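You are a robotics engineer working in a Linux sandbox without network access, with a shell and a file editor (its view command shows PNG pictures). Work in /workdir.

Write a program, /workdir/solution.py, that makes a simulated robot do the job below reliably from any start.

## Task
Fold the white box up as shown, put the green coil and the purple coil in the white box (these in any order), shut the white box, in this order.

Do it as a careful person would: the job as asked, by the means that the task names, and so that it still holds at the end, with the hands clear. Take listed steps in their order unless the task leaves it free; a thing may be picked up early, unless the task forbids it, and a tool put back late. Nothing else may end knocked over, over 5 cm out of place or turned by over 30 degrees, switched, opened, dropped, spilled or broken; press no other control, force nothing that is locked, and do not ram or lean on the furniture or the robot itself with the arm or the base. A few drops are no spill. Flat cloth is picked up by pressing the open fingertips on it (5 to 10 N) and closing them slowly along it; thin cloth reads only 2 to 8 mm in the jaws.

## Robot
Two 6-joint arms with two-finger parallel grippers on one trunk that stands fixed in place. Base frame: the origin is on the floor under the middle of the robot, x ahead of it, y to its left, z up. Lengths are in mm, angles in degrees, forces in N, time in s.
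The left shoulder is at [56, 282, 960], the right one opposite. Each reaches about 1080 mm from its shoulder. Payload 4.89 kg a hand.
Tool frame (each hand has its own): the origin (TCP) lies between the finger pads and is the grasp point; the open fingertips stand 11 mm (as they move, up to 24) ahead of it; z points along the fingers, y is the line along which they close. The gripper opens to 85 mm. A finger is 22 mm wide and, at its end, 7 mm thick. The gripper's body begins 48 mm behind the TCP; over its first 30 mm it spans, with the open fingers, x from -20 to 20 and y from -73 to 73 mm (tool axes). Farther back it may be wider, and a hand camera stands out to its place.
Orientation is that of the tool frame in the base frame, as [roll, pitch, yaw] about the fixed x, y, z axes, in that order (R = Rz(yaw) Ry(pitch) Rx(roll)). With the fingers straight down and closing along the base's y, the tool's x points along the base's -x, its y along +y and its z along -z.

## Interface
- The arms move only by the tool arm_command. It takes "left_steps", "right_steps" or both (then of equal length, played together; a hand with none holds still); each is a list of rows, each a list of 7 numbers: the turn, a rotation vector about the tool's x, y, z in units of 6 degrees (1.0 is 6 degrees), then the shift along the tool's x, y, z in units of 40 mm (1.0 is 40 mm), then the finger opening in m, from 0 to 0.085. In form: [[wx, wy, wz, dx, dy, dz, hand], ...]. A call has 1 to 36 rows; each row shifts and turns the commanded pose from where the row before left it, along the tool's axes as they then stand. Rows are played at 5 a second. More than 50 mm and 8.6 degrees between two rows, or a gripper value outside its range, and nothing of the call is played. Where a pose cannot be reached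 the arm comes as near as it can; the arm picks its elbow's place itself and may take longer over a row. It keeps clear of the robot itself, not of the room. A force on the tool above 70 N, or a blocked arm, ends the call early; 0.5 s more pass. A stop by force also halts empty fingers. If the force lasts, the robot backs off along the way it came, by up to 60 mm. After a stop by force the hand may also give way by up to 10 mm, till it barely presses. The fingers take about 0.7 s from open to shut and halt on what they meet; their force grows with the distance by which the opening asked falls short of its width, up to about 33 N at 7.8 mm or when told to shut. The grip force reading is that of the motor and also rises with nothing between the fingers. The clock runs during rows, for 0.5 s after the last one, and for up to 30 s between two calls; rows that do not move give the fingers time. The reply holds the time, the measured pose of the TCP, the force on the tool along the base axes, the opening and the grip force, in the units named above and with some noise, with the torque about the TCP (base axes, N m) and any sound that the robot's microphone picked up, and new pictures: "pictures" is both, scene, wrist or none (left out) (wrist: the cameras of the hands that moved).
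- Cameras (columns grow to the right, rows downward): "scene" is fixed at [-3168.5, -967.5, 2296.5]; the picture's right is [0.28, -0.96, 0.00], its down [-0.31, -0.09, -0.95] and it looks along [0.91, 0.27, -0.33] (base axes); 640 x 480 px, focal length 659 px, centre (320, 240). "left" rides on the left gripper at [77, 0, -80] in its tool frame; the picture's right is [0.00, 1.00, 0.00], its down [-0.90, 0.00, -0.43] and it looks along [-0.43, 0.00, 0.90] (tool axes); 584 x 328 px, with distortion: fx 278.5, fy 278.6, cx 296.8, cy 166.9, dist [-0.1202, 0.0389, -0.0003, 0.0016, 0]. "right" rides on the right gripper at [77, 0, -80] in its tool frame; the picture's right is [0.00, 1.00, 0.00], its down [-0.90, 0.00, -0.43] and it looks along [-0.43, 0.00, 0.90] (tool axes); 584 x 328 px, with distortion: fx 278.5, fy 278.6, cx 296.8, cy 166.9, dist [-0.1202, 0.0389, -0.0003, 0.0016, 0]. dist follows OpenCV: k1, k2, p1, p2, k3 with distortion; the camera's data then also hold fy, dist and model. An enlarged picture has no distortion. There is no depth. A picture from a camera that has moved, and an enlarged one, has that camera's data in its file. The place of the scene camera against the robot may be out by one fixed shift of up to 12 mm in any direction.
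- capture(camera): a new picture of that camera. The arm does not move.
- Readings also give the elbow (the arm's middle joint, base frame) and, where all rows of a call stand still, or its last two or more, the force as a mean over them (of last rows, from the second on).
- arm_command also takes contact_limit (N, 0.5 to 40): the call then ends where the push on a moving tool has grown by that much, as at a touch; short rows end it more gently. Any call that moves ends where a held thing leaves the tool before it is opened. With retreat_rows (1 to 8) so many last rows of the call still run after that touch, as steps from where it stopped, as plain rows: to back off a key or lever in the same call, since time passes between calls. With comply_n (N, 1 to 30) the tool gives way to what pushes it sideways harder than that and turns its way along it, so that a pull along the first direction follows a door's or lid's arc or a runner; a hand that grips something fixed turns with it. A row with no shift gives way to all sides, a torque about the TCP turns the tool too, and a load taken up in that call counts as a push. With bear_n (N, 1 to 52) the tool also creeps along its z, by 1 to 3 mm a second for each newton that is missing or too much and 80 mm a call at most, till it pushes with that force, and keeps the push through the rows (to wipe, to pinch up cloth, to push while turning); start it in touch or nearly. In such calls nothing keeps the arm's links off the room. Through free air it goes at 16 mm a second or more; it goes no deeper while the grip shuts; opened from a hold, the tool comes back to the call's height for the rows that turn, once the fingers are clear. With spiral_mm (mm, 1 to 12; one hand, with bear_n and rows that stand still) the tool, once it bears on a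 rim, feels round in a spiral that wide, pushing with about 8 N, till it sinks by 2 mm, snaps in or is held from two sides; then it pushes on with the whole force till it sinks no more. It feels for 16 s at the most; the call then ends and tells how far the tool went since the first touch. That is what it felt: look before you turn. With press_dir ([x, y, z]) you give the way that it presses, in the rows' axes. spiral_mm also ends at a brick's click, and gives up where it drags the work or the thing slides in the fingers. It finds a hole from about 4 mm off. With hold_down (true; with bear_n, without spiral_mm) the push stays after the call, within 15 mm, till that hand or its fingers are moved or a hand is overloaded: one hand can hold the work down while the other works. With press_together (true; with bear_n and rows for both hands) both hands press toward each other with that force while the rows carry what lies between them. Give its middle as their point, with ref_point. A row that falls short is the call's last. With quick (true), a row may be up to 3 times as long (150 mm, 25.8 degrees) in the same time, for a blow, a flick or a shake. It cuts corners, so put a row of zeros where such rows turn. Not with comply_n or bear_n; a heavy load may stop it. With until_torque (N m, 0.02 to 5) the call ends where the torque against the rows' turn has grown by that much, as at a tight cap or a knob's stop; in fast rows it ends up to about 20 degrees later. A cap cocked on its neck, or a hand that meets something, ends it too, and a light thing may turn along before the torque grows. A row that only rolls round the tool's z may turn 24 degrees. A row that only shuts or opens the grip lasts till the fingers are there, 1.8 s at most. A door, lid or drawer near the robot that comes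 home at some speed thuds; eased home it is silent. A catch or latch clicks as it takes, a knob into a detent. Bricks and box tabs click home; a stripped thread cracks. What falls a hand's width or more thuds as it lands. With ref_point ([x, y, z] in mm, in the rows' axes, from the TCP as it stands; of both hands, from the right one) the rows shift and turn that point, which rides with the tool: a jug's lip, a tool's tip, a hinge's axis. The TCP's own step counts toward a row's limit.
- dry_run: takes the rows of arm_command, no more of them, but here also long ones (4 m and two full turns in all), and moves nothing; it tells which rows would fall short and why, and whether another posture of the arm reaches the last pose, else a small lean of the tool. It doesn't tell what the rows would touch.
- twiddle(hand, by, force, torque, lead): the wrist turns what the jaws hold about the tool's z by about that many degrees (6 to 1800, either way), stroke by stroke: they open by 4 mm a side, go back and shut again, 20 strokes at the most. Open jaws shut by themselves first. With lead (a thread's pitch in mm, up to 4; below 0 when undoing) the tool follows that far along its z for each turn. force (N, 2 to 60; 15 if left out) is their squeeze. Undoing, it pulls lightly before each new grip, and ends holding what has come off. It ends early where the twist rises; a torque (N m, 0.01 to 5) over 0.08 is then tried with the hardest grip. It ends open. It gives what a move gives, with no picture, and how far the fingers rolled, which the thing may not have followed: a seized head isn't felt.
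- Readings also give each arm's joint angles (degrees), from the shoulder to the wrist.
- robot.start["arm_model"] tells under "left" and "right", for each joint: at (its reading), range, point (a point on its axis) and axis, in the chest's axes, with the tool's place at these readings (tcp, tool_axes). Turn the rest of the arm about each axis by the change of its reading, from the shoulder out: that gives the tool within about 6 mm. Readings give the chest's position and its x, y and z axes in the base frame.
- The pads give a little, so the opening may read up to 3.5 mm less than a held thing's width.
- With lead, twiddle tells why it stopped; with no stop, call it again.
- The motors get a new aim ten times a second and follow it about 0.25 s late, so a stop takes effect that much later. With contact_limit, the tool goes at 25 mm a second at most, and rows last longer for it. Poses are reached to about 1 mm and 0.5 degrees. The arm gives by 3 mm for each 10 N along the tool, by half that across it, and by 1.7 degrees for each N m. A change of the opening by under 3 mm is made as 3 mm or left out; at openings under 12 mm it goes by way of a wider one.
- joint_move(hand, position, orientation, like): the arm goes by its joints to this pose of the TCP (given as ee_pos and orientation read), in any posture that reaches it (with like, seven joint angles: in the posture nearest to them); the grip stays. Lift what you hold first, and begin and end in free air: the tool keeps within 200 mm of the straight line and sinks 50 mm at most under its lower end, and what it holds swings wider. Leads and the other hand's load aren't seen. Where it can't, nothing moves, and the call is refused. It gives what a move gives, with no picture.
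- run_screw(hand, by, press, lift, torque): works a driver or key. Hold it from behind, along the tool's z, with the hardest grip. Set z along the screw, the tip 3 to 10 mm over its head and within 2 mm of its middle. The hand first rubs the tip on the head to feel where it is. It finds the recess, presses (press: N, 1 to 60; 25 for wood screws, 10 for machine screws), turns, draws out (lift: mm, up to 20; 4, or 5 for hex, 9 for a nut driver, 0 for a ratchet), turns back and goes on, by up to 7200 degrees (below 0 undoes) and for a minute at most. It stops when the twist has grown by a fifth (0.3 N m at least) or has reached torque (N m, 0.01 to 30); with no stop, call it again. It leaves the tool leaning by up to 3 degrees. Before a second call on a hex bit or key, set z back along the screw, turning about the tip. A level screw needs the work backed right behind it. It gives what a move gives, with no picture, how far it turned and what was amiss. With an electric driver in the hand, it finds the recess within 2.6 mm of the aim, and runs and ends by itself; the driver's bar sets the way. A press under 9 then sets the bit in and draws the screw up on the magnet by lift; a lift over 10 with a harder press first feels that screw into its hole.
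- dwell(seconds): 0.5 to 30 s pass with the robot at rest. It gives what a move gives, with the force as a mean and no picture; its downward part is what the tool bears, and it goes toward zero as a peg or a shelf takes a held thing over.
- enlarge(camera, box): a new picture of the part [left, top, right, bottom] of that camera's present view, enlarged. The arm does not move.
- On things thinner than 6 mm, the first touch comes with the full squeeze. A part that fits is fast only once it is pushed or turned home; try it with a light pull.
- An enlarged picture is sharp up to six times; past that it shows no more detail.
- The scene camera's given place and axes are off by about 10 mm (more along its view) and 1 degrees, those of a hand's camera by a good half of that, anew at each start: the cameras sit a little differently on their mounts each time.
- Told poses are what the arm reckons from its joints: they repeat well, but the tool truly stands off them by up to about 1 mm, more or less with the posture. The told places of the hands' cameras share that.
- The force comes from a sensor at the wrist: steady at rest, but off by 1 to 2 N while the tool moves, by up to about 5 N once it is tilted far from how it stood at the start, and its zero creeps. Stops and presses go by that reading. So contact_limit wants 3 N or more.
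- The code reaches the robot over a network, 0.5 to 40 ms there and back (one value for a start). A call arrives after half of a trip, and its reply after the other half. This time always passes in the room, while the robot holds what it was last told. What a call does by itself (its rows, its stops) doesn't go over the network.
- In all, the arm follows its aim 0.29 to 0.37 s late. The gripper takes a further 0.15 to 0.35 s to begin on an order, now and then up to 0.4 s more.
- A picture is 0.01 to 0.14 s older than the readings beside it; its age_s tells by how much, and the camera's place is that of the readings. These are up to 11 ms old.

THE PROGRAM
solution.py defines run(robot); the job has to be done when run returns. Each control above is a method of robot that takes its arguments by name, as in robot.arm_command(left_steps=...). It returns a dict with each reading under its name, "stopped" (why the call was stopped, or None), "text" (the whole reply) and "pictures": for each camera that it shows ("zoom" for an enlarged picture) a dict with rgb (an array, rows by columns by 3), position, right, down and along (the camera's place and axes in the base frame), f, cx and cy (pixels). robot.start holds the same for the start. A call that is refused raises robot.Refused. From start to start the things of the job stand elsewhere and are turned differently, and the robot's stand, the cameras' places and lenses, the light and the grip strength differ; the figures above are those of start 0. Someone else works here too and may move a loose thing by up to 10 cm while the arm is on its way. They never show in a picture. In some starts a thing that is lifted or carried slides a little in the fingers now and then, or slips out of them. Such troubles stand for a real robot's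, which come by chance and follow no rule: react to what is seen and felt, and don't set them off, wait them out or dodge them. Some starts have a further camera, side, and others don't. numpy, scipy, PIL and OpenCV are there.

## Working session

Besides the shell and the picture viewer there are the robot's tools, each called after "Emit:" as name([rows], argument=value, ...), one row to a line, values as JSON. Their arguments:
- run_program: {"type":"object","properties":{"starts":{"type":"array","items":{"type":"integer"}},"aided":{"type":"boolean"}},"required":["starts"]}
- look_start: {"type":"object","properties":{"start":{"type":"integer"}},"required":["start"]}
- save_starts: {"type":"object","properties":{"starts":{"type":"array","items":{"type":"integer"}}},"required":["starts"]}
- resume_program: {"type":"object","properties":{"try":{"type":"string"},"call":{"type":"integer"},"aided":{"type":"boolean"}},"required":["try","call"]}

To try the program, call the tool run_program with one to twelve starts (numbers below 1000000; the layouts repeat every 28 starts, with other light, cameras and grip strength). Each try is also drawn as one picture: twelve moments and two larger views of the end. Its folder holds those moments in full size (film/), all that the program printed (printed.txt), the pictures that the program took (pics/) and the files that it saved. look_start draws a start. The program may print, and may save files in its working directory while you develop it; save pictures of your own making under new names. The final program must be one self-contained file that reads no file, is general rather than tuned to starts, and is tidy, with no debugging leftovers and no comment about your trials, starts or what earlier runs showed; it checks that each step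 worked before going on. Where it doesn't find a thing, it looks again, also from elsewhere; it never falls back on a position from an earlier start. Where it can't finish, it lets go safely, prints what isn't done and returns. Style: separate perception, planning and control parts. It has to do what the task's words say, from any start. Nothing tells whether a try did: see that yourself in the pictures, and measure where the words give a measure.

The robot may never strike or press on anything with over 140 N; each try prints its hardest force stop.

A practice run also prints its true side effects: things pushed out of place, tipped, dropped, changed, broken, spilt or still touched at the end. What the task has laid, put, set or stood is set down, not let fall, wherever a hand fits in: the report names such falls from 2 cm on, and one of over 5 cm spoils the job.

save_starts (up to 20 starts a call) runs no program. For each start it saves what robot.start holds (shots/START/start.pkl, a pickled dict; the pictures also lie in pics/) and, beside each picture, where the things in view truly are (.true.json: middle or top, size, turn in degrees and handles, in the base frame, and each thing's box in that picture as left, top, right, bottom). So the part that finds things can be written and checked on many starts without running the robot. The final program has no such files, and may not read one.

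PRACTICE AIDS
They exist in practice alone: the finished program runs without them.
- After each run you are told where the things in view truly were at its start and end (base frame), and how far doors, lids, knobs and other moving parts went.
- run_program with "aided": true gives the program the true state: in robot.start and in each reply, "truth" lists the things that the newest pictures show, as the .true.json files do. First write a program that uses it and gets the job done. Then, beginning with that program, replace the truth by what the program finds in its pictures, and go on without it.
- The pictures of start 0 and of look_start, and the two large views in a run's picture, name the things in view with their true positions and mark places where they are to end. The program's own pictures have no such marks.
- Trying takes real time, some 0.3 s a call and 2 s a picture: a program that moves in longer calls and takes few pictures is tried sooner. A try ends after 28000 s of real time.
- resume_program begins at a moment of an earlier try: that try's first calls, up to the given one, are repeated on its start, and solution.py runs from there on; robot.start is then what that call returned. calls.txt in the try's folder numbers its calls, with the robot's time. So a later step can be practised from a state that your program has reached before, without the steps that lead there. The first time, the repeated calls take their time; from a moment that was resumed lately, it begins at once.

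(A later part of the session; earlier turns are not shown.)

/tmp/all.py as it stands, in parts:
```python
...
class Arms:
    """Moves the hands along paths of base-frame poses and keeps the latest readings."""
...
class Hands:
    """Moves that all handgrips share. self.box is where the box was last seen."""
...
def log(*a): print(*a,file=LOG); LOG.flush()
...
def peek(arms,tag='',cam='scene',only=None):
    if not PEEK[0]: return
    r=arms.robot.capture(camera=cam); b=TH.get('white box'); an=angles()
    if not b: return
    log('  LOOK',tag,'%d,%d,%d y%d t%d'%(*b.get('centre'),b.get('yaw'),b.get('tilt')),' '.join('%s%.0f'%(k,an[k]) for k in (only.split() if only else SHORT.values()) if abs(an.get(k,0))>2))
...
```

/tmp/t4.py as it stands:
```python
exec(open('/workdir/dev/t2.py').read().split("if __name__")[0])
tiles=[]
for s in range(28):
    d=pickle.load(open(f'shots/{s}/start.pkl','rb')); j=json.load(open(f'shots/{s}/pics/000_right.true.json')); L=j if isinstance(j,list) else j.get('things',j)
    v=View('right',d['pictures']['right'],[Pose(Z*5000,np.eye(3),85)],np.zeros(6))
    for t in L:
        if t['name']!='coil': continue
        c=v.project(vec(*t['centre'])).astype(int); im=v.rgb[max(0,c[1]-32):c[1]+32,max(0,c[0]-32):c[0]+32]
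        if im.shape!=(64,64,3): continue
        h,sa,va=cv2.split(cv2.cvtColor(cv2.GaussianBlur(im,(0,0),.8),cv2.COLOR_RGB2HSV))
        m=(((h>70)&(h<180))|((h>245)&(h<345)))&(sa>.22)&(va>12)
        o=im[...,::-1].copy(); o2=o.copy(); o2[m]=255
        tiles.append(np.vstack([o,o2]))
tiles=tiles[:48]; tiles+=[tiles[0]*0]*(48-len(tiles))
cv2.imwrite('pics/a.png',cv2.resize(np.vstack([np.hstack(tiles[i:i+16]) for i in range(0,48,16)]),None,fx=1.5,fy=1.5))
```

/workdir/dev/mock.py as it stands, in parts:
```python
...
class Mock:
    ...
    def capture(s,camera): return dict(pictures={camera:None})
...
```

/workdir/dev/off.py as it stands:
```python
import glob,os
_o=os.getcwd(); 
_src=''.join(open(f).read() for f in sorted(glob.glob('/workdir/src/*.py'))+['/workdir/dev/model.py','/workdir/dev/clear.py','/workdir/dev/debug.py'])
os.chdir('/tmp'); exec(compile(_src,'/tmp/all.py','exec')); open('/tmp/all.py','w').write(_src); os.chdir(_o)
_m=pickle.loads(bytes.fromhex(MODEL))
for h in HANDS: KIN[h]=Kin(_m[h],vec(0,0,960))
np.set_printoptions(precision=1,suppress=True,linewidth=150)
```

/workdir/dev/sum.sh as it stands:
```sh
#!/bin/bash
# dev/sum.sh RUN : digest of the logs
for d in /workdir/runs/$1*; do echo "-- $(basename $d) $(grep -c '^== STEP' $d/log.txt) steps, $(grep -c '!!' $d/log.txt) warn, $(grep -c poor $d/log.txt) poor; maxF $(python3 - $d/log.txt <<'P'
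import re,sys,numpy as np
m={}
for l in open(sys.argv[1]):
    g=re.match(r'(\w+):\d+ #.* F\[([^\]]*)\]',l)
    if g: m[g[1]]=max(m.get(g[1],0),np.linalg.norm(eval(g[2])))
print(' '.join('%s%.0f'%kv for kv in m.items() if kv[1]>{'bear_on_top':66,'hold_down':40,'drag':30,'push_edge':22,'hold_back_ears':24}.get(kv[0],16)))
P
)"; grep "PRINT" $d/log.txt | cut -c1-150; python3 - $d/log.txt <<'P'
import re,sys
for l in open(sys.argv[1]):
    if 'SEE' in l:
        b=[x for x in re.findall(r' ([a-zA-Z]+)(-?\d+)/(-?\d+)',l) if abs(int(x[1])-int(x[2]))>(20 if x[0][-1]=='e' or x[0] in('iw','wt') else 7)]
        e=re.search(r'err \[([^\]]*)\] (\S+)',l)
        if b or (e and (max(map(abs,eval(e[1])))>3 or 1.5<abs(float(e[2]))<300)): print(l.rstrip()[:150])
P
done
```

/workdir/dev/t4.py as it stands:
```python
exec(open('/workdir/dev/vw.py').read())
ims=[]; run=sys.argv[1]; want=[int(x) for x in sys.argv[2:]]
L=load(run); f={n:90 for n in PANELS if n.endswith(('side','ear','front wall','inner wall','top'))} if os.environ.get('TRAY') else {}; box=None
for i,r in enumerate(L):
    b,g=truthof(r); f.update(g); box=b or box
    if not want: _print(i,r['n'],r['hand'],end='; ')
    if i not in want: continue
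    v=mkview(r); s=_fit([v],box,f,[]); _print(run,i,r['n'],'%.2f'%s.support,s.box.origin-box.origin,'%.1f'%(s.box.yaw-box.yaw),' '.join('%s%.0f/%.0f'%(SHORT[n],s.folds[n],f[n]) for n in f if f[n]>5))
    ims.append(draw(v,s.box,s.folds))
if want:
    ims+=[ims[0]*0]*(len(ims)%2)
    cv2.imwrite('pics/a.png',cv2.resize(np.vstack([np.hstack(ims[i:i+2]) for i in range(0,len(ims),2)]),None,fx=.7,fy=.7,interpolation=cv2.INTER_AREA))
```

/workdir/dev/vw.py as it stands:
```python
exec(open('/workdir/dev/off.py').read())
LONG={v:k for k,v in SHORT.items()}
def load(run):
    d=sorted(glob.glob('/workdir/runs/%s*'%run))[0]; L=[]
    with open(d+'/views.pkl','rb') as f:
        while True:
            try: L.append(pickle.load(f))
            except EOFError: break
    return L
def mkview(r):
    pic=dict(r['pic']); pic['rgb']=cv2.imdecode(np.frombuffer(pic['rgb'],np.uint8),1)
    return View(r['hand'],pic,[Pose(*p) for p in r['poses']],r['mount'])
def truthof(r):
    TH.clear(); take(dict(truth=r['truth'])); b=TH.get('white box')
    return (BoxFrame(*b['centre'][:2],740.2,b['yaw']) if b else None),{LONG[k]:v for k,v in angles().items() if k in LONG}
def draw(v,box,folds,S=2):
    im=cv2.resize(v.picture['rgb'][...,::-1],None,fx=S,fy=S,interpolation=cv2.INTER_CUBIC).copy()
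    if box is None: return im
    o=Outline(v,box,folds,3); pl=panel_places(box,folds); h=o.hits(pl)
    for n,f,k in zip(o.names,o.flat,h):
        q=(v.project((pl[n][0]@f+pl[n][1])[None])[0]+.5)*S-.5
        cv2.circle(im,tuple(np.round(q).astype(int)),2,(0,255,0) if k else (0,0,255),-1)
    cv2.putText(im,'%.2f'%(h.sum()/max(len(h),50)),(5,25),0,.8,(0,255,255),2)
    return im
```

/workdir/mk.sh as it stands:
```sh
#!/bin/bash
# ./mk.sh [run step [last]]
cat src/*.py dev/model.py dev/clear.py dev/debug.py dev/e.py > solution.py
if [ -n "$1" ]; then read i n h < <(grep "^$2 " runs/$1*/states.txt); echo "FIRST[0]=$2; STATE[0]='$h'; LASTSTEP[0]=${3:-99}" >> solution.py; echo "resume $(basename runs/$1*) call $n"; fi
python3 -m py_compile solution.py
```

```bash
cd /workdir; dev/sum.sh 060; grep -n -B25 -A25 "PRINT Trying" runs/060_start30/log.txt | cut -c1-190
```

```text
-- 060_start30 15 steps, 2 warn, 3 poor; maxF lift_edge17
  PRINT Trying again: the left hand was stopped: stopped in row 27 (right hand): the force on the tool passed its limit at 81 N (the readings are from
  PRINT The box is folded, holds both coils and is shut.
-- 060_start31 15 steps, 2 warn, 0 poor; maxF lift_edge19 fold17
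  PRINT The box is folded, holds both coils and is shut.
-- 060_start33 15 steps, 6 warn, 0 poor; maxF lift_edge18
  PRINT The box is folded, holds both coils and is shut.
-- 060_start35 15 steps, 2 warn, 0 poor; maxF lift_edge19 fold16
  PRINT The box is folded, holds both coils and is shut.
-- 060_start38 15 steps, 2 warn, 0 poor; maxF lift_edge20 fold18
  PRINT The box is folded, holds both coils and is shut.
-- 060_start41 15 steps, 2 warn, 12 poor; maxF lift_edge20 fold16
  PRINT The box is folded, holds both coils and is shut.
-- 060_start43 15 steps, 2 warn, 0 poor; maxF lift_edge20 fold17
  PRINT The box is folded, holds both coils and is shut.
-- 060_start44 15 steps, 2 warn, 0 poor; maxF lift_edge19 fold17
  PRINT The box is folded, holds both coils and is shut.
205-fold:891 #216 t=530 L p[671.4,398.0,860.5] e[0.6,-1.0,0.9] F[0.2,0.1,-0.4] o0.0 | oF[-9.3,-4.8,35.5]  
206-look:610 #217 t=532 L p[671.2,398.1,978.9] e[-0.2,0.1,-0.7] F[0.6,-0.2,-0.4] o0.0 | oF[-9.4,-4.8,35.9]  
207-look:611 #218 t=536 L p[716.7,322.3,979.5] e[0.8,0.3,-0.2] F[0.1,-0.1,-0.4] o85.0 | oF[-9.5,-4.7,36.1]  
208-  SEE [656.7,102.2,739.6] y-2.9 err [-0.3,1.2,-1.4] 0.1 sup0.83 lf72/72
209-== STEP 9 fold the far wing call 219
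210-lift_edge:853 #220 t=540 L p[801.7,317.0,860.5] e[0.1,-0.3,0.9] F[-0.4,-0.6,-0.1] o0.0 | oF[-9.7,-5.0,36.4]  
211-lift_edge:853 #221 t=544 L p[800.7,317.6,770.4] e[-0.9,0.3,0.3] F[0.5,-0.4,0.3] o0.0 | oF[-9.1,-4.6,35.9]  
212-lift_edge:855 #222 t=546 L p[801.5,317.8,764.0] e[0.0,0.0,0.0] F[-0.2,-0.2,0.9] o0.0 | oF[-9.1,-4.9,36.0] row 7 (left hand): F changed by as much as was ask 
213-push_edge:835 #223 t=548 L p[794.2,317.7,764.2] e[0.0,0.0,0.0] F[0.8,0.5,-0.3] o0.0 | oF[-9.3,-4.7,36.3] row 6 (left hand): F changed by as much as was ask 
214-push_edge:842 #224 t=549 L p[793.8,317.9,764.1] e[4.6,-0.1,2.7] F[12.6,-1.4,2.3] o0.0 | oF[-9.3,-4.4,36.2]  
215-lift_edge:862 #225 t=555 L p[780.6,320.3,794.3] e[4.8,1.7,5.1] F[13.8,0.7,6.7] o0.0 | oF[-9.5,-3.0,35.9]  
216-fold:888 #226 t=559 L p[719.0,321.3,776.3] e[-0.1,-0.1,1.6] F[-0.4,0.5,3.9] o0.0 | oF[-9.3,-3.1,35.7]  
217-fold:890 #228 t=570 L p[766.7,319.4,795.7] e[-0.2,0.4,-0.3] F[-0.3,-0.1,-0.4] o0.0 | oF[-9.4,-2.9,35.6]  
218-fold:891 #229 t=571 L p[766.5,319.1,859.6] e[-0.2,-0.3,-0.0] F[0.4,-0.3,-0.1] o0.0 | oF[-8.9,-2.9,35.6]  
219-look:610 #230 t=573 L p[766.3,319.1,979.7] e[-0.2,0.0,0.1] F[-0.3,-0.5,0.1] o0.0 | oF[-8.8,-2.5,35.5]  
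220-look:611 #231 t=575 L p[685.6,402.2,984.0] e[-0.7,0.4,-0.1] F[0.1,0.1,-0.3] o85.0 | oF[-8.9,-3.1,35.6]  
221-  SEE [656.7,103.0,739.6] y-2.6 err [-1.3,1.0,-1.4] -0.6 sup0.97 rlw98/98
222-== STEP 10 fold the near wing call 232
223-lift_edge:853 #233 t=578 L p[532.9,330.1,859.5] e[0.1,-0.7,-0.1] F[0.2,0.0,-0.1] o0.0 | oF[-7.2,-2.9,35.6]  
224-lift_edge:853 #234 t=582 L p[532.6,330.4,770.3] e[-0.2,-0.4,0.2] F[0.2,-0.4,0.2] o0.0 | oF[-6.8,-2.6,35.4]  
225-lift_edge:857 #235 t=584 L p[533.0,329.7,761.3] e[0.2,-1.1,0.2] F[0.4,-0.1,0.0] o0.0 | oF[-7.0,-2.6,35.2]  
226-push_edge:835 #236 t=585 L p[541.2,329.9,761.3] e[0.0,0.0,0.0] F[0.0,-0.8,-0.3] o0.0 | oF[-7.1,-2.6,35.2] row 7 (left hand): F changed by as much as was ask 
227-push_edge:842 #237 t=587 L p[543.2,330.7,762.0] e[-3.2,1.0,-1.1] F[-10.4,3.8,-0.6] o0.0 | oF[-4.7,-2.3,34.4]  
228-push_edge:842 #238 t=588 L p[543.7,330.8,762.3] e[-3.9,1.2,-1.2] F[-11.5,4.1,-1.0] o0.0 | oF[-3.5,-2.1,34.2]  
229-lift_edge:862 #239 t=594 L p[557.2,330.1,790.1] e[0.0,0.0,0.0] F[0.0,-0.6,0.1] o0.0 | oF[-1.5,-1.4,0.6] row 27 (right hand): F passed its limit at 81 N (t 
230:  PRINT Trying again: the left hand was stopped: stopped in row 27 (right hand): the force on the tool passed its limit at 81 N (the readings are from after the stop); the commanded pose
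231-park:771 #240 t=597 L p[556.5,330.0,970.3] e[-0.7,-0.1,0.7] F[0.1,-0.2,0.0] o0.0 | oF[-0.5,-1.0,1.3]  
232-park:772 #241 t=599 L p[539.3,450.6,999.5] e[-0.7,0.6,-0.1] F[0.6,-0.5,-1.0] o85.0 | oF[-0.5,-1.4,1.3]  
233-park:771 #242 t=601 R p[666.8,240.1,968.1] e[-0.7,0.6,-1.5] F[-0.6,-0.4,-1.9] o0.0 | oF[0.6,-0.9,-1.0]  
234-park:772 #243 t=606 R p[500.3,-340.1,1000.6] e[0.3,-0.1,1.0] F[-0.1,-0.6,0.0] o84.7 | oF[0.3,-0.8,-0.7]  
235-look:611 #244 t=609 L p[706.5,142.8,978.7] e[-0.5,-0.1,-1.0] F[0.4,-0.2,0.0] o85.0 | oF[0.3,-0.7,0.2]  
236-   poor fit 0.09
237-   poor fit 0.08
238-   poor fit 0.59
239-  SEE [601.3,120.1,739.6] y-27.3 err [-1.7,0.1,-1.4] -0.3 sup0.80 llw18/?
240-drag:811 #246 t=614 L p[623.9,164.6,859.7] e[-0.3,0.0,0.1] F[0.0,-0.3,0.1] o0.0 | oF[0.5,-0.7,0.0]  
241-drag:811 #247 t=618 L p[624.1,164.6,776.2] e[-0.1,0.0,0.1] F[-0.1,-0.2,-0.5] o0.0 | oF[0.4,-0.6,0.0]  
242-drag:812 #248 t=620 L p[624.1,164.9,766.6] e[-0.1,0.3,-9.5] F[-2.6,0.3,11.3] o0.0 | oF[0.5,-0.6,-0.1]  
243-drag:814 #249 t=623 L p[646.6,147.1,766.7] e[-0.6,0.4,0.1] F[-5.1,3.5,14.0] o0.0 | oF[0.5,-0.6,-0.1]  
244-drag:815 #250 t=624 L p[646.7,146.6,853.0] e[0.1,-0.5,-6.6] F[0.1,-0.3,-0.2] o0.0 | oF[0.5,-0.6,-0.1]  
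245-drag:815 #251 t=625 L p[647.0,146.5,860.5] e[0.3,-0.1,0.9] F[-0.2,-0.6,-0.8] o0.0 | oF[0.4,-0.4,-0.2]  
246-look:610 #252 t=626 L p[647.8,147.0,979.3] e[0.8,0.5,-0.3] F[0.7,0.1,-0.2] o0.0 | oF[0.5,-0.6,-0.2]  
247-look:611 #253 t=628 L p[686.5,141.0,979.6] e[-0.4,-0.1,-0.1] F[-0.1,-0.5,0.3] o84.7 | oF[0.2,-0.4,0.1]  
248-  SEE [622.9,103.1,739.6] y-26.9 err [-1.1,0.1,-1.4] 0.1 sup0.77 llw21/?
249-park:772 #255 t=632 L p[539.6,449.7,999.0] e[-0.4,-0.3,-0.6] F[0.2,-0.6,-0.3] o84.7 | oF[0.2,-0.5,0.3]  
250-hold_down:804 #256 t=638 R p[641.3,135.6,858.7] e[0.7,-0.0,-0.9] F[-0.7,-0.6,-1.9] o0.0 | oF[0.0,-0.6,0.0]  
251-hold_down:804 #257 t=642 R p[641.6,135.5,773.4] e[1.0,-0.1,-1.0] F[-0.4,-0.3,-1.5] o0.0 | oF[0.3,-0.6,-0.2]  
252-hold_down:805 #258 t=644 R p[641.7,135.7,769.2] e[1.1,0.1,-5.2] F[-2.1,-1.5,5.8] o0.0 | oF[0.0,-0.6,-0.1]  
253-drag:811 #259 t=647 L p[724.0,300.8,860.3] e[1.7,1.5,0.7] F[0.5,-0.3,-0.2] o0.0 | oF[-2.4,-0.9,7.6]  
254-drag:811 #260 t=648 L p[722.1,299.0,859.0] e[-0.2,-0.3,-0.6] F[0.1,-0.8,0.2] o0.0 | oF[-2.1,-1.3,7.3]  
255-drag:811 #261 t=652 L p[721.5,299.6,776.4] e[-0.8,0.3,0.3] F[-0.2,0.2,0.9] o0.0 | oF[-1.9,-1.1,7.3]  
```

```bash
cd /workdir && grep -n -B6 -A16 "PRINT Trying" runs/057_start11/log.txt | cut -c1-170; echo; grep -n -E "poor|SEE|STEP" runs/060_start41/log.txt | cut -c1-150; sed -n 236,243p runs/060_start30/calls.txt | cut -c1-400
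```

```text
386-bring_lid_over:1073 #383 t=938 L p[664.3,366.6,950.3] e[0.2,-0.3,0.9] F[-1.9,-0.7,0.9] o0.0 | oF[-0.7,0.5,1.2]  
387-bring_lid_over:1073 #384 t=944 L p[664.8,366.9,836.9] e[0.7,0.0,0.9] F[-1.8,-0.6,0.6] o0.0 | oF[-0.5,0.5,0.8]  
388-bring_lid_over:1074 #385 t=949 L p[655.0,97.6,893.8] e[0.6,0.2,0.8] F[-1.5,0.3,1.5] o0.0 | oF[-1.0,-0.5,0.8]  
389-bring_lid_over:1076 #386 t=951 L p[657.0,142.9,859.8] e[1.0,0.6,1.9] F[-1.8,-0.5,2.7] o0.0 | oF[-1.1,-0.6,1.0]  
390-bring_lid_over:1077 #387 t=954 L p[657.6,174.3,831.9] e[0.5,0.7,1.3] F[-1.8,-0.5,2.2] o80.3 | oF[-1.1,-0.4,1.1]  
391-bring_lid_over:1078 #388 t=955 L p[657.5,170.6,823.2] e[0.0,0.0,0.0] F[-2.3,-0.4,1.4] o80.0 | oF[-2.2,-1.0,0.6] row 5 (right hand): F passed its limit at 70 N (th 
392:  PRINT Trying again: the left hand was stopped: stopped in row 5 (right hand): the force on the tool passed its limit at 70 N (the readings are from after the stop);
393-park:735 #389 t=957 L p[658.0,169.6,969.5] e[0.5,-1.0,0.1] F[-2.5,-0.1,0.0] o80.0 | oF[-1.5,-0.4,0.9]  
394-park:736 #390 t=960 L p[540.3,450.1,998.4] e[0.3,0.1,-1.0] F[-0.2,-1.3,-0.4] o85.0 | oF[-1.1,0.5,1.0]  
395-withdraw:752 #391 t=962 R p[604.2,35.0,788.1] e[0.0,-0.1,0.0] F[-1.3,0.4,0.9] o27.6 | oF[0.0,-1.3,-0.4]  
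396-park:735 #392 t=964 R p[604.2,35.2,969.0] e[0.0,0.2,-0.4] F[-1.1,0.4,0.2] o27.6 | oF[0.2,-1.5,-0.5]  
397-park:736 #393 t=968 R p[499.4,-340.0,1000.1] e[-0.6,0.0,0.7] F[-0.5,0.7,0.7] o85.0 | oF[-0.2,-1.3,-0.2]  
398-look:580 #394 t=971 L p[703.5,146.2,978.4] e[-1.1,-0.2,-1.1] F[-0.4,-2.1,0.4] o85.0 | oF[-0.8,0.7,0.8]  
399-   poor fit 0.46
400-  SEE [654.3,106.3,739.4] y-2.3 err [0.3,0.3,-0.6] -0.3 sup0.82 bw48/46 L23/25
401-park:736 #396 t=976 L p[540.2,450.0,999.2] e[0.2,0.0,-0.2] F[-0.1,-1.5,0.0] o85.0 | oF[-0.8,0.5,1.3]  
402-clamp_front:863 #397 t=980 R p[603.5,34.7,857.9] e[-1.1,-0.5,-1.5] F[-1.0,-0.2,1.0] o30.4 | oF[-0.1,-1.3,-0.1]  
403-clamp_front:863 #398 t=981 R p[604.5,35.7,859.6] e[-0.1,0.5,0.2] F[-1.1,-0.1,0.9] o30.4 | oF[0.0,-1.4,-0.1]  
404-clamp_front:863 #399 t=984 R p[604.8,35.8,788.5] e[0.2,0.6,0.3] F[-0.7,-0.1,1.6] o30.4 | oF[0.0,-1.7,0.1]  
405-clamp_front:864 #400 t=986 R p[604.8,35.8,788.4] e[0.2,0.6,0.2] F[-0.7,0.1,1.5] o9.6 | oF[0.0,-1.4,-0.1]  
406-bring_lid_over:1073 #401 t=989 L p[662.6,310.6,950.0] e[0.1,-1.2,0.6] F[-2.1,-0.1,0.1] o0.0 | oF[-0.7,0.2,1.4]  
407-bring_lid_over:1073 #402 t=992 L p[662.4,310.6,893.9] e[-0.1,-1.2,0.5] F[-2.0,-0.7,0.7] o0.0 | oF[-0.5,0.4,1.2]  
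408-bring_lid_over:1074 #403 t=997 L p[654.1,96.6,894.7] e[0.2,-0.7,1.7] F[-1.9,0.1,1.2] o0.0 | oF[-1.1,-0.4,1.5]  

1:== STEP 0 find the box and the coils call 0
19:  SEE [740.9,197.4,739.2] y-0.9 err [-1.1,0.4,-0.8] 0.1 sup1.00 
23:== STEP 1 slide the blank into reach call 26
40:  SEE [740.5,197.9,739.2] y-0.9 err [-1.5,0.9,-0.8] 0.1 sup0.99 
49:  SEE [691.8,97.5,739.2] y-0.5 err [-1.2,0.5,-1.8] 0.5 sup1.00 
63:  SEE [692.2,96.8,739.9] y-0.7 err [-0.8,-0.2,-1.1] 0.3 sup0.98 
68:== STEP 2 fold the far side call 76
75:  SEE [692.6,97.6,739.9] y-0.7 err [-0.4,0.6,-0.1] 0.3 sup0.99 
87:  SEE [692.2,98.4,739.9] y0.1 err [-0.8,1.4,-0.1] 0.1 sup0.92 rs87/86
88:== STEP 3 fold the near side call 96
95:  SEE [692.7,97.7,739.9] y0.1 err [-0.3,0.7,-0.1] 0.1 sup0.90 
109:  SEE [697.2,98.8,739.9] y-1.1 err [-0.8,1.8,-0.1] -0.1 sup0.86 ls88/88
110:== STEP 4 fold the back ears call 118
118:  SEE [697.2,98.3,739.9] y-1.2 err [-0.8,1.3,-0.1] -0.2 sup0.83 
131:  SEE [698.2,98.5,739.9] y-1.5 err [-0.8,0.5,-0.1] -0.5 sup0.93 ls82/81 rs82/81 lbe85/87 rbe83/85
132:== STEP 5 fold the front ears call 141
141:  SEE [699.2,97.0,739.9] y-1.7 err [-0.8,0.0,-0.1] -0.7 sup0.84 
154:  SEE [700.5,97.3,739.9] y-2.1 err [-0.5,0.3,-0.1] -0.1 sup0.86 ls82/81 rs79/79 lfe84/88 rfe84/86
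155:== STEP 6 raise the front wall call 165
168:  SEE [701.1,99.5,739.9] y-2.3 err [-0.9,0.5,-0.1] -0.3 sup0.85 fw47/47 iw23/16
169:== STEP 7 roll and lock the front wall call 178
208:  SEE [708.8,99.1,739.9] y-3.0 err [-2.2,1.1,-1.1] -0.0 sup0.86 
209:== STEP 8 fold the lid's flap call 220
216:  SEE [710.1,99.9,739.9] y-2.5 err [-0.9,1.9,-1.1] 0.5 sup0.85 
229:  SEE [710.4,100.0,739.9] y-2.6 err [-0.6,2.0,-1.1] 0.4 sup0.85 lf72/71
230:== STEP 9 fold the far wing call 241
249:  SEE [712.0,100.8,739.9] y-1.3 err [-2.0,1.8,-1.1] -0.3 sup0.97 rlw99/98
250:== STEP 10 fold the near wing call 261
265:  SEE [713.9,100.2,739.9] y-2.3 err [-1.1,1.2,-1.1] -0.3 sup0.92 llw98/97
266:== STEP 11 raise the lid call 277
272:  SEE [713.1,99.0,739.9] y-2.7 err [-1.9,1.0,-1.1] -0.7 sup0.81 
304:  SEE [712.5,99.7,739.9] y-2.9 err [-2.5,0.7,-0.1] 0.1 sup0.80 bw44/41 L-5/-1
305:== STEP 12 put the coils in the box call 316
322:  SEE [713.2,99.8,739.9] y-2.9 err [-1.8,0.8,-0.1] 0.1 sup0.85 bw44/41
341:  SEE [713.3,99.8,739.9] y-3.0 err [-1.7,0.8,-0.1] 0.0 sup0.85 bw44/41
343:== STEP 13 shut the box call 351
375:  SEE [715.6,99.5,739.9] y-3.4 err [0.6,1.5,-0.1] -0.4 sup0.76 bw89/88 L90/93
376:== STEP 14 push the box back from the table's edge call 385
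383:   poor fit 0.63
384:   poor fit 0.63
385:   poor fit 0.55
386:   poor fit 0.55
387:   poor fit 0.55
388:   poor fit 0.55
391:   poor fit 0.19
392:   poor fit 0.21
393:   poor fit 0.19
394:   poor fit 0.22
395:   poor fit 0.64
396:   poor fit 0.64
398:  SEE [730.2,98.7,739.9] y-3.6 err [0.2,1.7,-0.1] -0.6 sup0.71 
236 585.4 s arm_command
237 587.1 s arm_command
238 588.4 s arm_command
239 594.5 s arm_command
240 597.3 s arm_command
241 598.9 s arm_command
242 601.0 s arm_command
243 605.9 s arm_command
```

View /workdir/runs/060_start30/film.png

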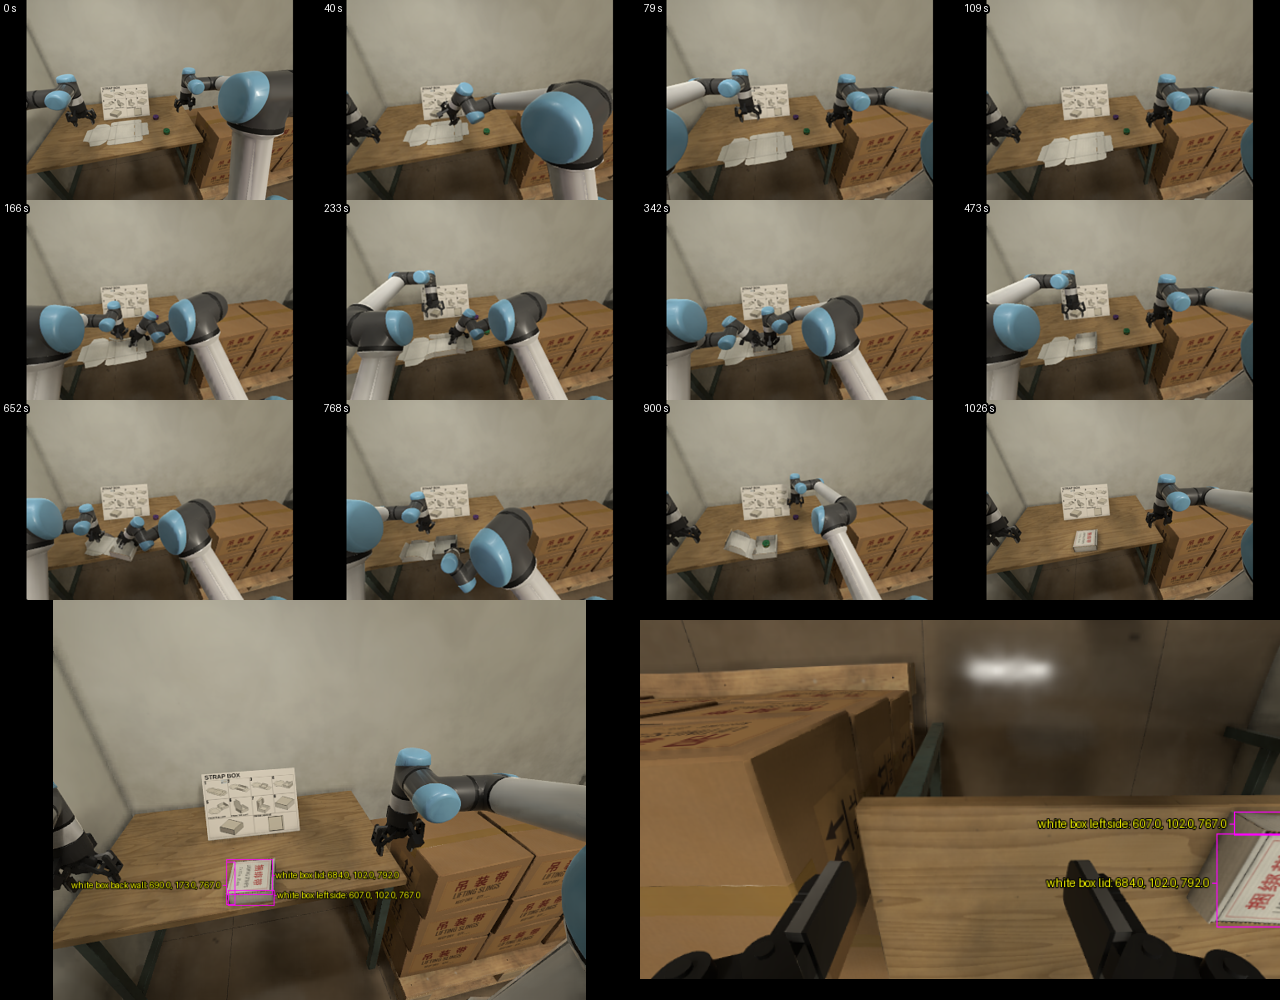

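```bash
cd /workdir && grep -n '!!' runs/060_start30/log.txt runs/060_start33/log.txt | cut -c1-170; sed -n 190,204p runs/060_start30/log.txt | cut -c1-170; ls runs/060_start30; ls runs/060_start30/film; cat > dev/e.py <<'E'
_le=Hands.push_edge
def pe(s,hand,outward,newtons):
    r=_le(s,hand,outward,newtons); return r
Hands.push_edge=pe
_mv=Arms.move
def mv(s,hand,*path,**k):
    r=_mv(s,hand,*path,**k)
    if r and 'limit' in r:
        log(s.readings['text']); peek(s,'after'); s.robot.capture(camera='left'); s.robot.capture(camera='right'); raise SystemExit
    return r
Arms.move=mv
E
./mk.sh 060_start30 10 10
```

```text
runs/060_start30/log.txt:305:   !! gap 16 miss 0 wall 389 fold_ear:929 left [569.7,224.5,778.6] [583.8,144.3,778.4]
runs/060_start30/log.txt:307:   !! gap 16 miss 0 wall 385 fold_ear:931 left [583.8,144.3,778.4] [588.8,214.6,778.6]
runs/060_start33/log.txt:154:   !! gap 121 miss 19 wall 0 fold_ear:928 right [726.1,6.2,996.3] [866.7,13.9,859.7]
runs/060_start33/log.txt:156:   !! gap 120 miss 19 wall 0 fold_ear:928 right [864.5,13.4,859.6] [866.7,13.9,859.7]
runs/060_start33/log.txt:293:   !! gap 17 miss 0 wall 388 fold_ear:929 left [684.3,225.6,778.7] [703.0,146.3,778.5]
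runs/060_start33/log.txt:295:   !! gap 17 miss 0 wall 384 fold_ear:931 left [703.0,146.3,778.5] [703.9,216.8,778.7]
runs/060_start33/log.txt:328:   !! gap 284 miss 48 wall 0 park:771 right [781.2,106.3,869.7] [781.2,106.3,969.7]
runs/060_start33/log.txt:330:   !! gap 285 miss 29 wall 0 park:771 right [780.1,105.0,960.4] [780.1,105.0,969.7]
park:772 #200 t=477 L p[538.8,450.7,1000.4] e[-1.2,0.7,0.8] F[0.8,-0.8,-0.7] o85.0 | oF[-0.3,-0.5,0.4]  
hold_down:804 #201 t=483 R p[661.3,238.8,858.2] e[-1.8,-0.0,-1.4] F[-1.1,-0.7,-1.6] o0.0 | oF[0.6,-0.8,-0.3]  
hold_down:804 #202 t=484 R p[663.4,238.9,859.9] e[0.3,0.1,0.3] F[-1.4,-0.8,-1.9] o0.0 | oF[0.4,-0.9,-0.3]  
hold_down:804 #203 t=488 R p[663.6,239.1,774.8] e[0.5,0.3,0.4] F[-1.0,-0.1,-1.4] o0.0 | oF[0.2,-1.0,-0.3]  
hold_down:805 #204 t=490 R p[663.6,238.9,768.7] e[0.5,0.1,-5.7] F[-7.8,-4.1,23.6] o0.0 | oF[0.3,-0.7,0.1]  
look:611 #205 t=494 L p[717.3,321.9,978.9] e[1.1,0.2,-0.8] F[0.6,0.1,-0.4] o85.0 | oF[-10.9,-5.1,36.2]  
  SEE [656.5,102.3,739.6] y-2.8 err [0.5,1.3,-1.4] 0.2 sup0.83 
lift_edge:853 #207 t=500 L p[672.3,434.1,858.7] e[-0.7,0.2,-0.9] F[1.2,-0.6,0.2] o0.0 | oF[-10.4,-5.3,36.3]  
lift_edge:853 #208 t=504 L p[672.5,433.7,769.7] e[-0.5,-0.2,-0.4] F[0.5,0.1,-0.3] o0.0 | oF[-10.2,-5.1,36.3]  
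lift_edge:855 #209 t=506 L p[672.4,433.3,764.0] e[0.0,0.0,0.0] F[-0.3,-0.3,1.3] o0.0 | oF[-10.0,-4.8,36.2] row 6 (left hand): F changed by as much as was ask 
push_edge:835 #210 t=507 L p[672.1,425.6,764.1] e[0.0,0.0,0.0] F[-0.8,2.4,0.1] o0.0 | oF[-9.9,-5.0,35.9] row 7 (left hand): F changed by as much as was ask 
push_edge:842 #211 t=509 L p[672.1,425.3,764.2] e[0.2,4.1,0.6] F[0.7,11.8,-0.1] o0.0 | oF[-10.3,-5.5,36.3]  
lift_edge:862 #212 t=515 L p[671.5,412.8,795.2] e[0.3,4.9,3.8] F[-1.1,13.0,9.2] o0.0 | oF[-9.6,-5.0,35.6]  
fold:888 #213 t=518 L p[669.4,366.6,793.8] e[-0.2,0.1,0.0] F[0.7,2.2,1.6] o0.0 | oF[-9.8,-4.9,36.2]  
fold:890 #215 t=529 L p[670.8,399.0,795.0] e[-0.4,0.2,-0.6] F[-0.2,-0.7,0.0] o0.0 | oF[-9.8,-5.0,36.2]  
calls.txt
film
film.png
log.txt
pics
printed.txt
solution.py
states.txt
views.pkl
00_0s.png
01_40s.png
02_79s.png
03_109s.png
04_166s.png
05_233s.png
06_342s.png
07_473s.png
08_652s.png
09_768s.png
10_900s.png
11_1026s.png
resume 060_start30 call 232
```

Emit:
resume_program(try="060_start30", call=232, aided=true)

```text
start 30: the program ran to its end; ended at 615 s after 15 calls; force stops 0; side effects: strap box lid is still touched; picture: runs/061_start30/film.png
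truly, at the start (base frame, mm): white box middle [804.0, 107.0, 741.0], turned -2.0 degrees; coil middle [717.0, -217.0, 752.0], turned 16.0 degrees; white box inside top [804.0, 109.0, 743.0], turned -2.0 degrees; coil middle [910.0, -164.0, 752.0], turned 82.0 degrees; white box left lid wing middle [720.0, 312.0, 741.0], turned to 0.0 degrees (shut 90.0, open 0.0); white box left back ear middle [706.0, 212.0, 741.0], turned to 0.0 degrees (shut 90.0, open 0.0); white box lid middle [812.0, 306.0, 741.0], turned to 0.0 degrees (shut 90.0, open 0.0); white box back wall middle [808.0, 209.0, 741.0], turned to -0.0 degrees (shut 90.0, open 0.0); white box lid flap middle [815.0, 398.0, 741.0], turned to 0.0 degrees (shut 90.0, open 0.0); white box left side middle [702.0, 111.0, 741.0], turned to -0.0 degrees (shut 90.0, open 0.0); white box right lid wing middle [903.0, 306.0, 741.0], turned to 0.0 degrees (shut 90.0, open 0.0); white box right back ear middle [910.0, 205.0, 741.0], turned to 0.0 degrees (shut 90.0, open 0.0); white box inner wall middle [798.0, -53.0, 741.0], turned to 0.0 degrees (shut 90.0, open 0.0); white box left front ear middle [699.0, 8.0, 741.0], turned to -0.0 degrees (shut 90.0, open 0.0); white box wall top middle [799.0, -24.0, 741.0], turned to -0.0 degrees (shut 90.0, open 0.0); white box right side middle [906.0, 103.0, 741.0], turned to -0.0 degrees (shut 90.0, open 0.0)
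truly, at the end (base frame, mm): white box middle [659.0, 102.0, 742.0], turned -3.0 degrees; white box inside top [659.0, 104.0, 743.0], turned -3.0 degrees; coil middle [910.0, -164.0, 752.0], turned 82.0 degrees; white box back wall middle [664.0, 204.0, 741.0], turned to -0.1 degrees (shut 90.0, open 0.0); white box lid middle [670.0, 301.0, 741.0], turned to 0.1 degrees (shut 90.0, open 0.0); white box right back ear middle [711.0, 175.0, 767.0], turned to 84.5 degrees (shut 90.0, open 0.0); white box left back ear middle [615.0, 180.0, 767.0], turned to 86.2 degrees (shut 90.0, open 0.0); white box right lid wing middle [739.0, 300.0, 761.0], turned to 97.7 degrees (shut 90.0, open 0.0); white box left lid wing middle [601.0, 308.0, 761.0], turned to 96.9 degrees (shut 90.0, open 0.0); white box lid flap middle [674.0, 379.0, 761.0], turned to 71.6 degrees (shut 90.0, open 0.0); white box right side middle [735.0, 98.0, 767.0], turned to 90.6 degrees (shut 90.0, open 0.0); white box left side middle [582.0, 106.0, 767.0], turned to 90.5 degrees (shut 90.0, open 0.0); white box inner wall middle [655.0, 32.0, 767.0], turned to 89.4 degrees (shut 90.0, open 0.0); white box wall top middle [654.0, 28.0, 793.0], turned to 89.8 degrees (shut 90.0, open 0.0); white box front wall middle [654.0, 25.0, 767.0], turned to 89.4 degrees (shut 90.0, open 0.0); white box right front ear middle [701.0, 26.0, 767.0], turned to 89.6 degrees (shut 90.0, open 0.0)
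truly, parts that move: white box left lid wing turns from 90 (shut) to 0 (open) degrees: 0 at the start, -0.1 to 162.8 on the way, 96.9 at the end; white box left back ear turns from 90 (shut) to 0 (open) degrees: 0 at the start, -28.1 to 160.1 on the way, 86.2 at the end; white box lid turns from 90 (shut) to 0 (open) degrees: 0 at the start, 0 to 0.1 on the way, 0.1 at the end; white box back wall turns from 90 (shut) to 0 (open) degrees: -0 at the start, -0.2 to -0 on the way, -0.1 at the end; white box lid flap turns from 90 (shut) to 0 (open) degrees: 0 at the start, 0 to 122.1 on the way, 71.6 at the end; white box left side turns from 90 (shut) to 0 (open) degrees: -0 at the start, -0.3 to 146.9 on the way, 90.5 at the end; white box right lid wing turns from 90 (shut) to 0 (open) degrees: 0 at the start, 0 to 164.1 on the way, 97.7 at the end; white box right back ear turns from 90 (shut) to 0 (open) degrees: 0 at the start, -27.9 to 157.4 on the way, 84.5 at the end
```

```bash
cd /workdir && : > dev/e.py && ./mk.sh && cat dev/t7.py && python3 dev/t4.py 060_start41 | tail -8; for d in runs/060* runs/058*; do grep SEE $d/log.txt | tail -2 | grep -o "sup.*" | tr '\n' ' '; echo; done
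```

```text
# python3 dev/t7.py RUN:idx ... -> overlays with true state, cropped; truth accumulated from earlier views
exec(open('/workdir/dev/vw.py').read())
ims=[]
for a in sys.argv[1:]:
    run,i=a.split(':'); L=load(run); f={}; box=None
    for r in L[:int(i)+1]:
        b,g=truthof(r); f.update(g); box=b or box
    if f.get('wall top',0)>75: f.update({n:90 for n in TRAY if 'front ear' in n})
    v=mkview(r); s=_fit([v],box,f,[]); _print(a,'%.2f'%s.support,s.box.origin-box.origin,' '.join('%s%.0f'%(SHORT[n],f[n]) for n in f if abs(f[n])>5))
    ims.append(draw(v,s.box,s.folds))
ims+=[ims[0]*0]*(len(ims)%2)
cv2.imwrite('/workdir/pics/a.png',cv2.resize(np.vstack([np.hstack(ims[i:i+2]) for i in range(0,len(ims),2)]),None,fx=.66,fy=.66,interpolation=cv2.INTER_AREA))
0 5 left; 1 6 right; 2 9 left; 3 11 left; 4 13 left; 5 15 left; 6 19 right; 7 21 right; 8 23 right; 9 25 right; 10 30 right; 11 33 right; 12 43 left; 13 52 left; 14 54 left; 15 56 left; 16 58 left; 17 60 left; 18 64 right; 19 66 right; 20 68 right; 21 70 right; 22 74 right; 23 76 right; 24 83 left; 25 96 left; 26 103 left; 27 118 left; 28 126 left; 29 141 left; 30 150 right; 31 165 right; 32 178 right; 33 220 left; 34 227 left; 35 241 left; 36 261 left; 37 277 left; 38 283 left; 39 316 left; 40 320 right; 41 323 right; 42 333 left; 43 338 right; 44 341 right; 45 351 left; 46 385 left; 47 392 left; 48 395 left; 49 397 left; sup0.84 bw88/88 L91/93 sup0.70  
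sup0.79 bw88/88 L94/93 sup0.74  
sup0.99 bw88/88 L90/90 sup0.98  
sup0.93 bw88/88 L86/92 sup0.72  
sup0.78 bw89/88 L89/93 sup0.69  
sup0.76 bw89/88 L90/93 sup0.71  
sup0.70 bw92/88 L90/93 sup0.72  
sup0.99 bw89/88 L91/90 sup0.98  
sup0.95 bw87/88 L96/92 sup0.83  
sup0.80 bw87/88 L92/93 sup0.75  
sup0.83 bw87/88 L93/92 sup0.96  
sup0.81 bw87/88 L89/92 sup0.74  
sup0.93 bw87/88 L96/92 sup0.93  
sup0.94 bw87/88 L93/91 sup0.94  
sup0.93 bw87/88 L92/90 sup0.96  
```

```bash
cd /workdir && cat dev/vw.py && python3 dev/t7.py 060_start41:46 060_start41:47 060_start41:48 060_start41:49
```

```text
exec(open('/workdir/dev/off.py').read())
LONG={v:k for k,v in SHORT.items()}
def load(run):
    d=sorted(glob.glob('/workdir/runs/%s*'%run))[0]; L=[]
    with open(d+'/views.pkl','rb') as f:
        while True:
            try: L.append(pickle.load(f))
            except EOFError: break
    return L
def mkview(r):
    pic=dict(r['pic']); pic['rgb']=cv2.imdecode(np.frombuffer(pic['rgb'],np.uint8),1)
    return View(r['hand'],pic,[Pose(*p) for p in r['poses']],r['mount'])
def truthof(r):
    TH.clear(); take(dict(truth=r['truth'])); b=TH.get('white box')
    return (BoxFrame(*b['centre'][:2],740.2,b['yaw']) if b else None),{LONG[k]:v for k,v in angles().items() if k in LONG}
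def draw(v,box,folds,S=2):
    im=cv2.resize(v.picture['rgb'][...,::-1],None,fx=S,fy=S,interpolation=cv2.INTER_CUBIC).copy()
    if box is None: return im
    o=Outline(v,box,folds,3); pl=panel_places(box,folds); h=o.hits(pl)
    for n,f,k in zip(o.names,o.flat,h):
        q=(v.project((pl[n][0]@f+pl[n][1])[None])[0]+.5)*S-.5
        cv2.circle(im,tuple(np.round(q).astype(int)),2,(0,255,0) if k else (0,0,255),-1)
    cv2.putText(im,'%.2f'%(h.sum()/max(len(h),50)),(5,25),0,.8,(0,255,255),2)
    return im
060_start41:46 0.65 [0.3 0.6 0. ] ls91 bw88 lbe92 rs90 fw89 rbe93 lfe90 L93 wt87 llw97 rfe90 iw92 rlw98 lf86
060_start41:47 0.65 [-0.1  0.9  0. ] ls91 bw88 lbe92 rs90 fw89 rbe93 lfe90 L93 wt87 llw97 rfe90 iw92 rlw98 lf86
060_start41:48 0.63 [-1.7 -1.4  0. ] ls91 bw88 lbe92 rs90 fw89 rbe93 lfe90 L93 wt87 llw97 rfe90 iw92 rlw98 lf86
060_start41:49 0.68 [-0.   1.1  0. ] ls91 bw88 lbe92 rs90 fw89 rbe93 lfe90 L93 wt87 llw97 rfe90 iw92 rlw98 lf86
```

View /workdir/pics/a.png

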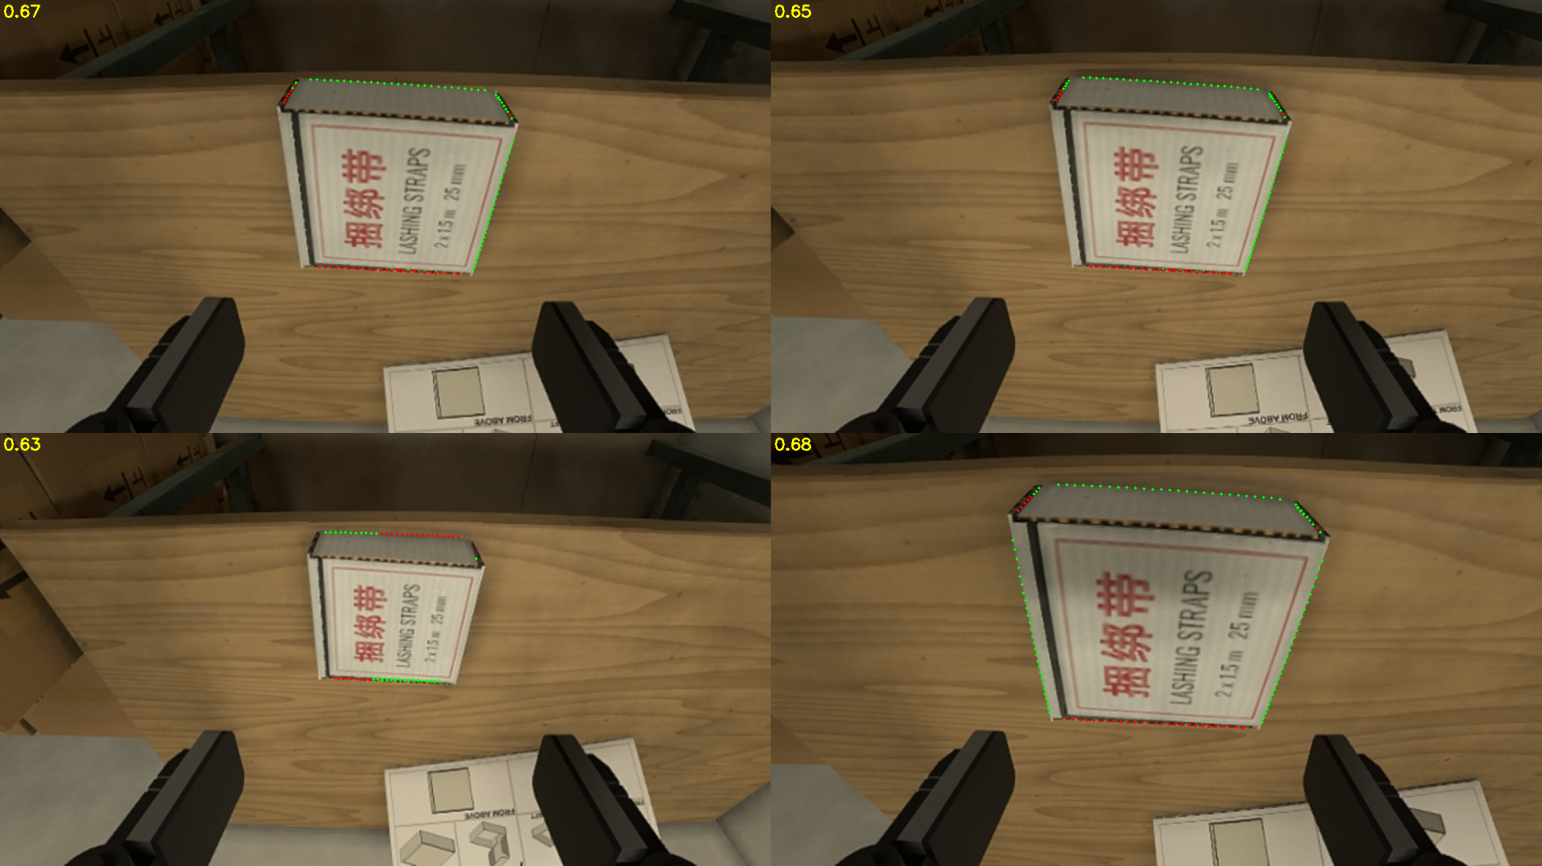

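```bash
cd /workdir; ls pics | head -80
```

```text
a.png
b.png
rect.png
```

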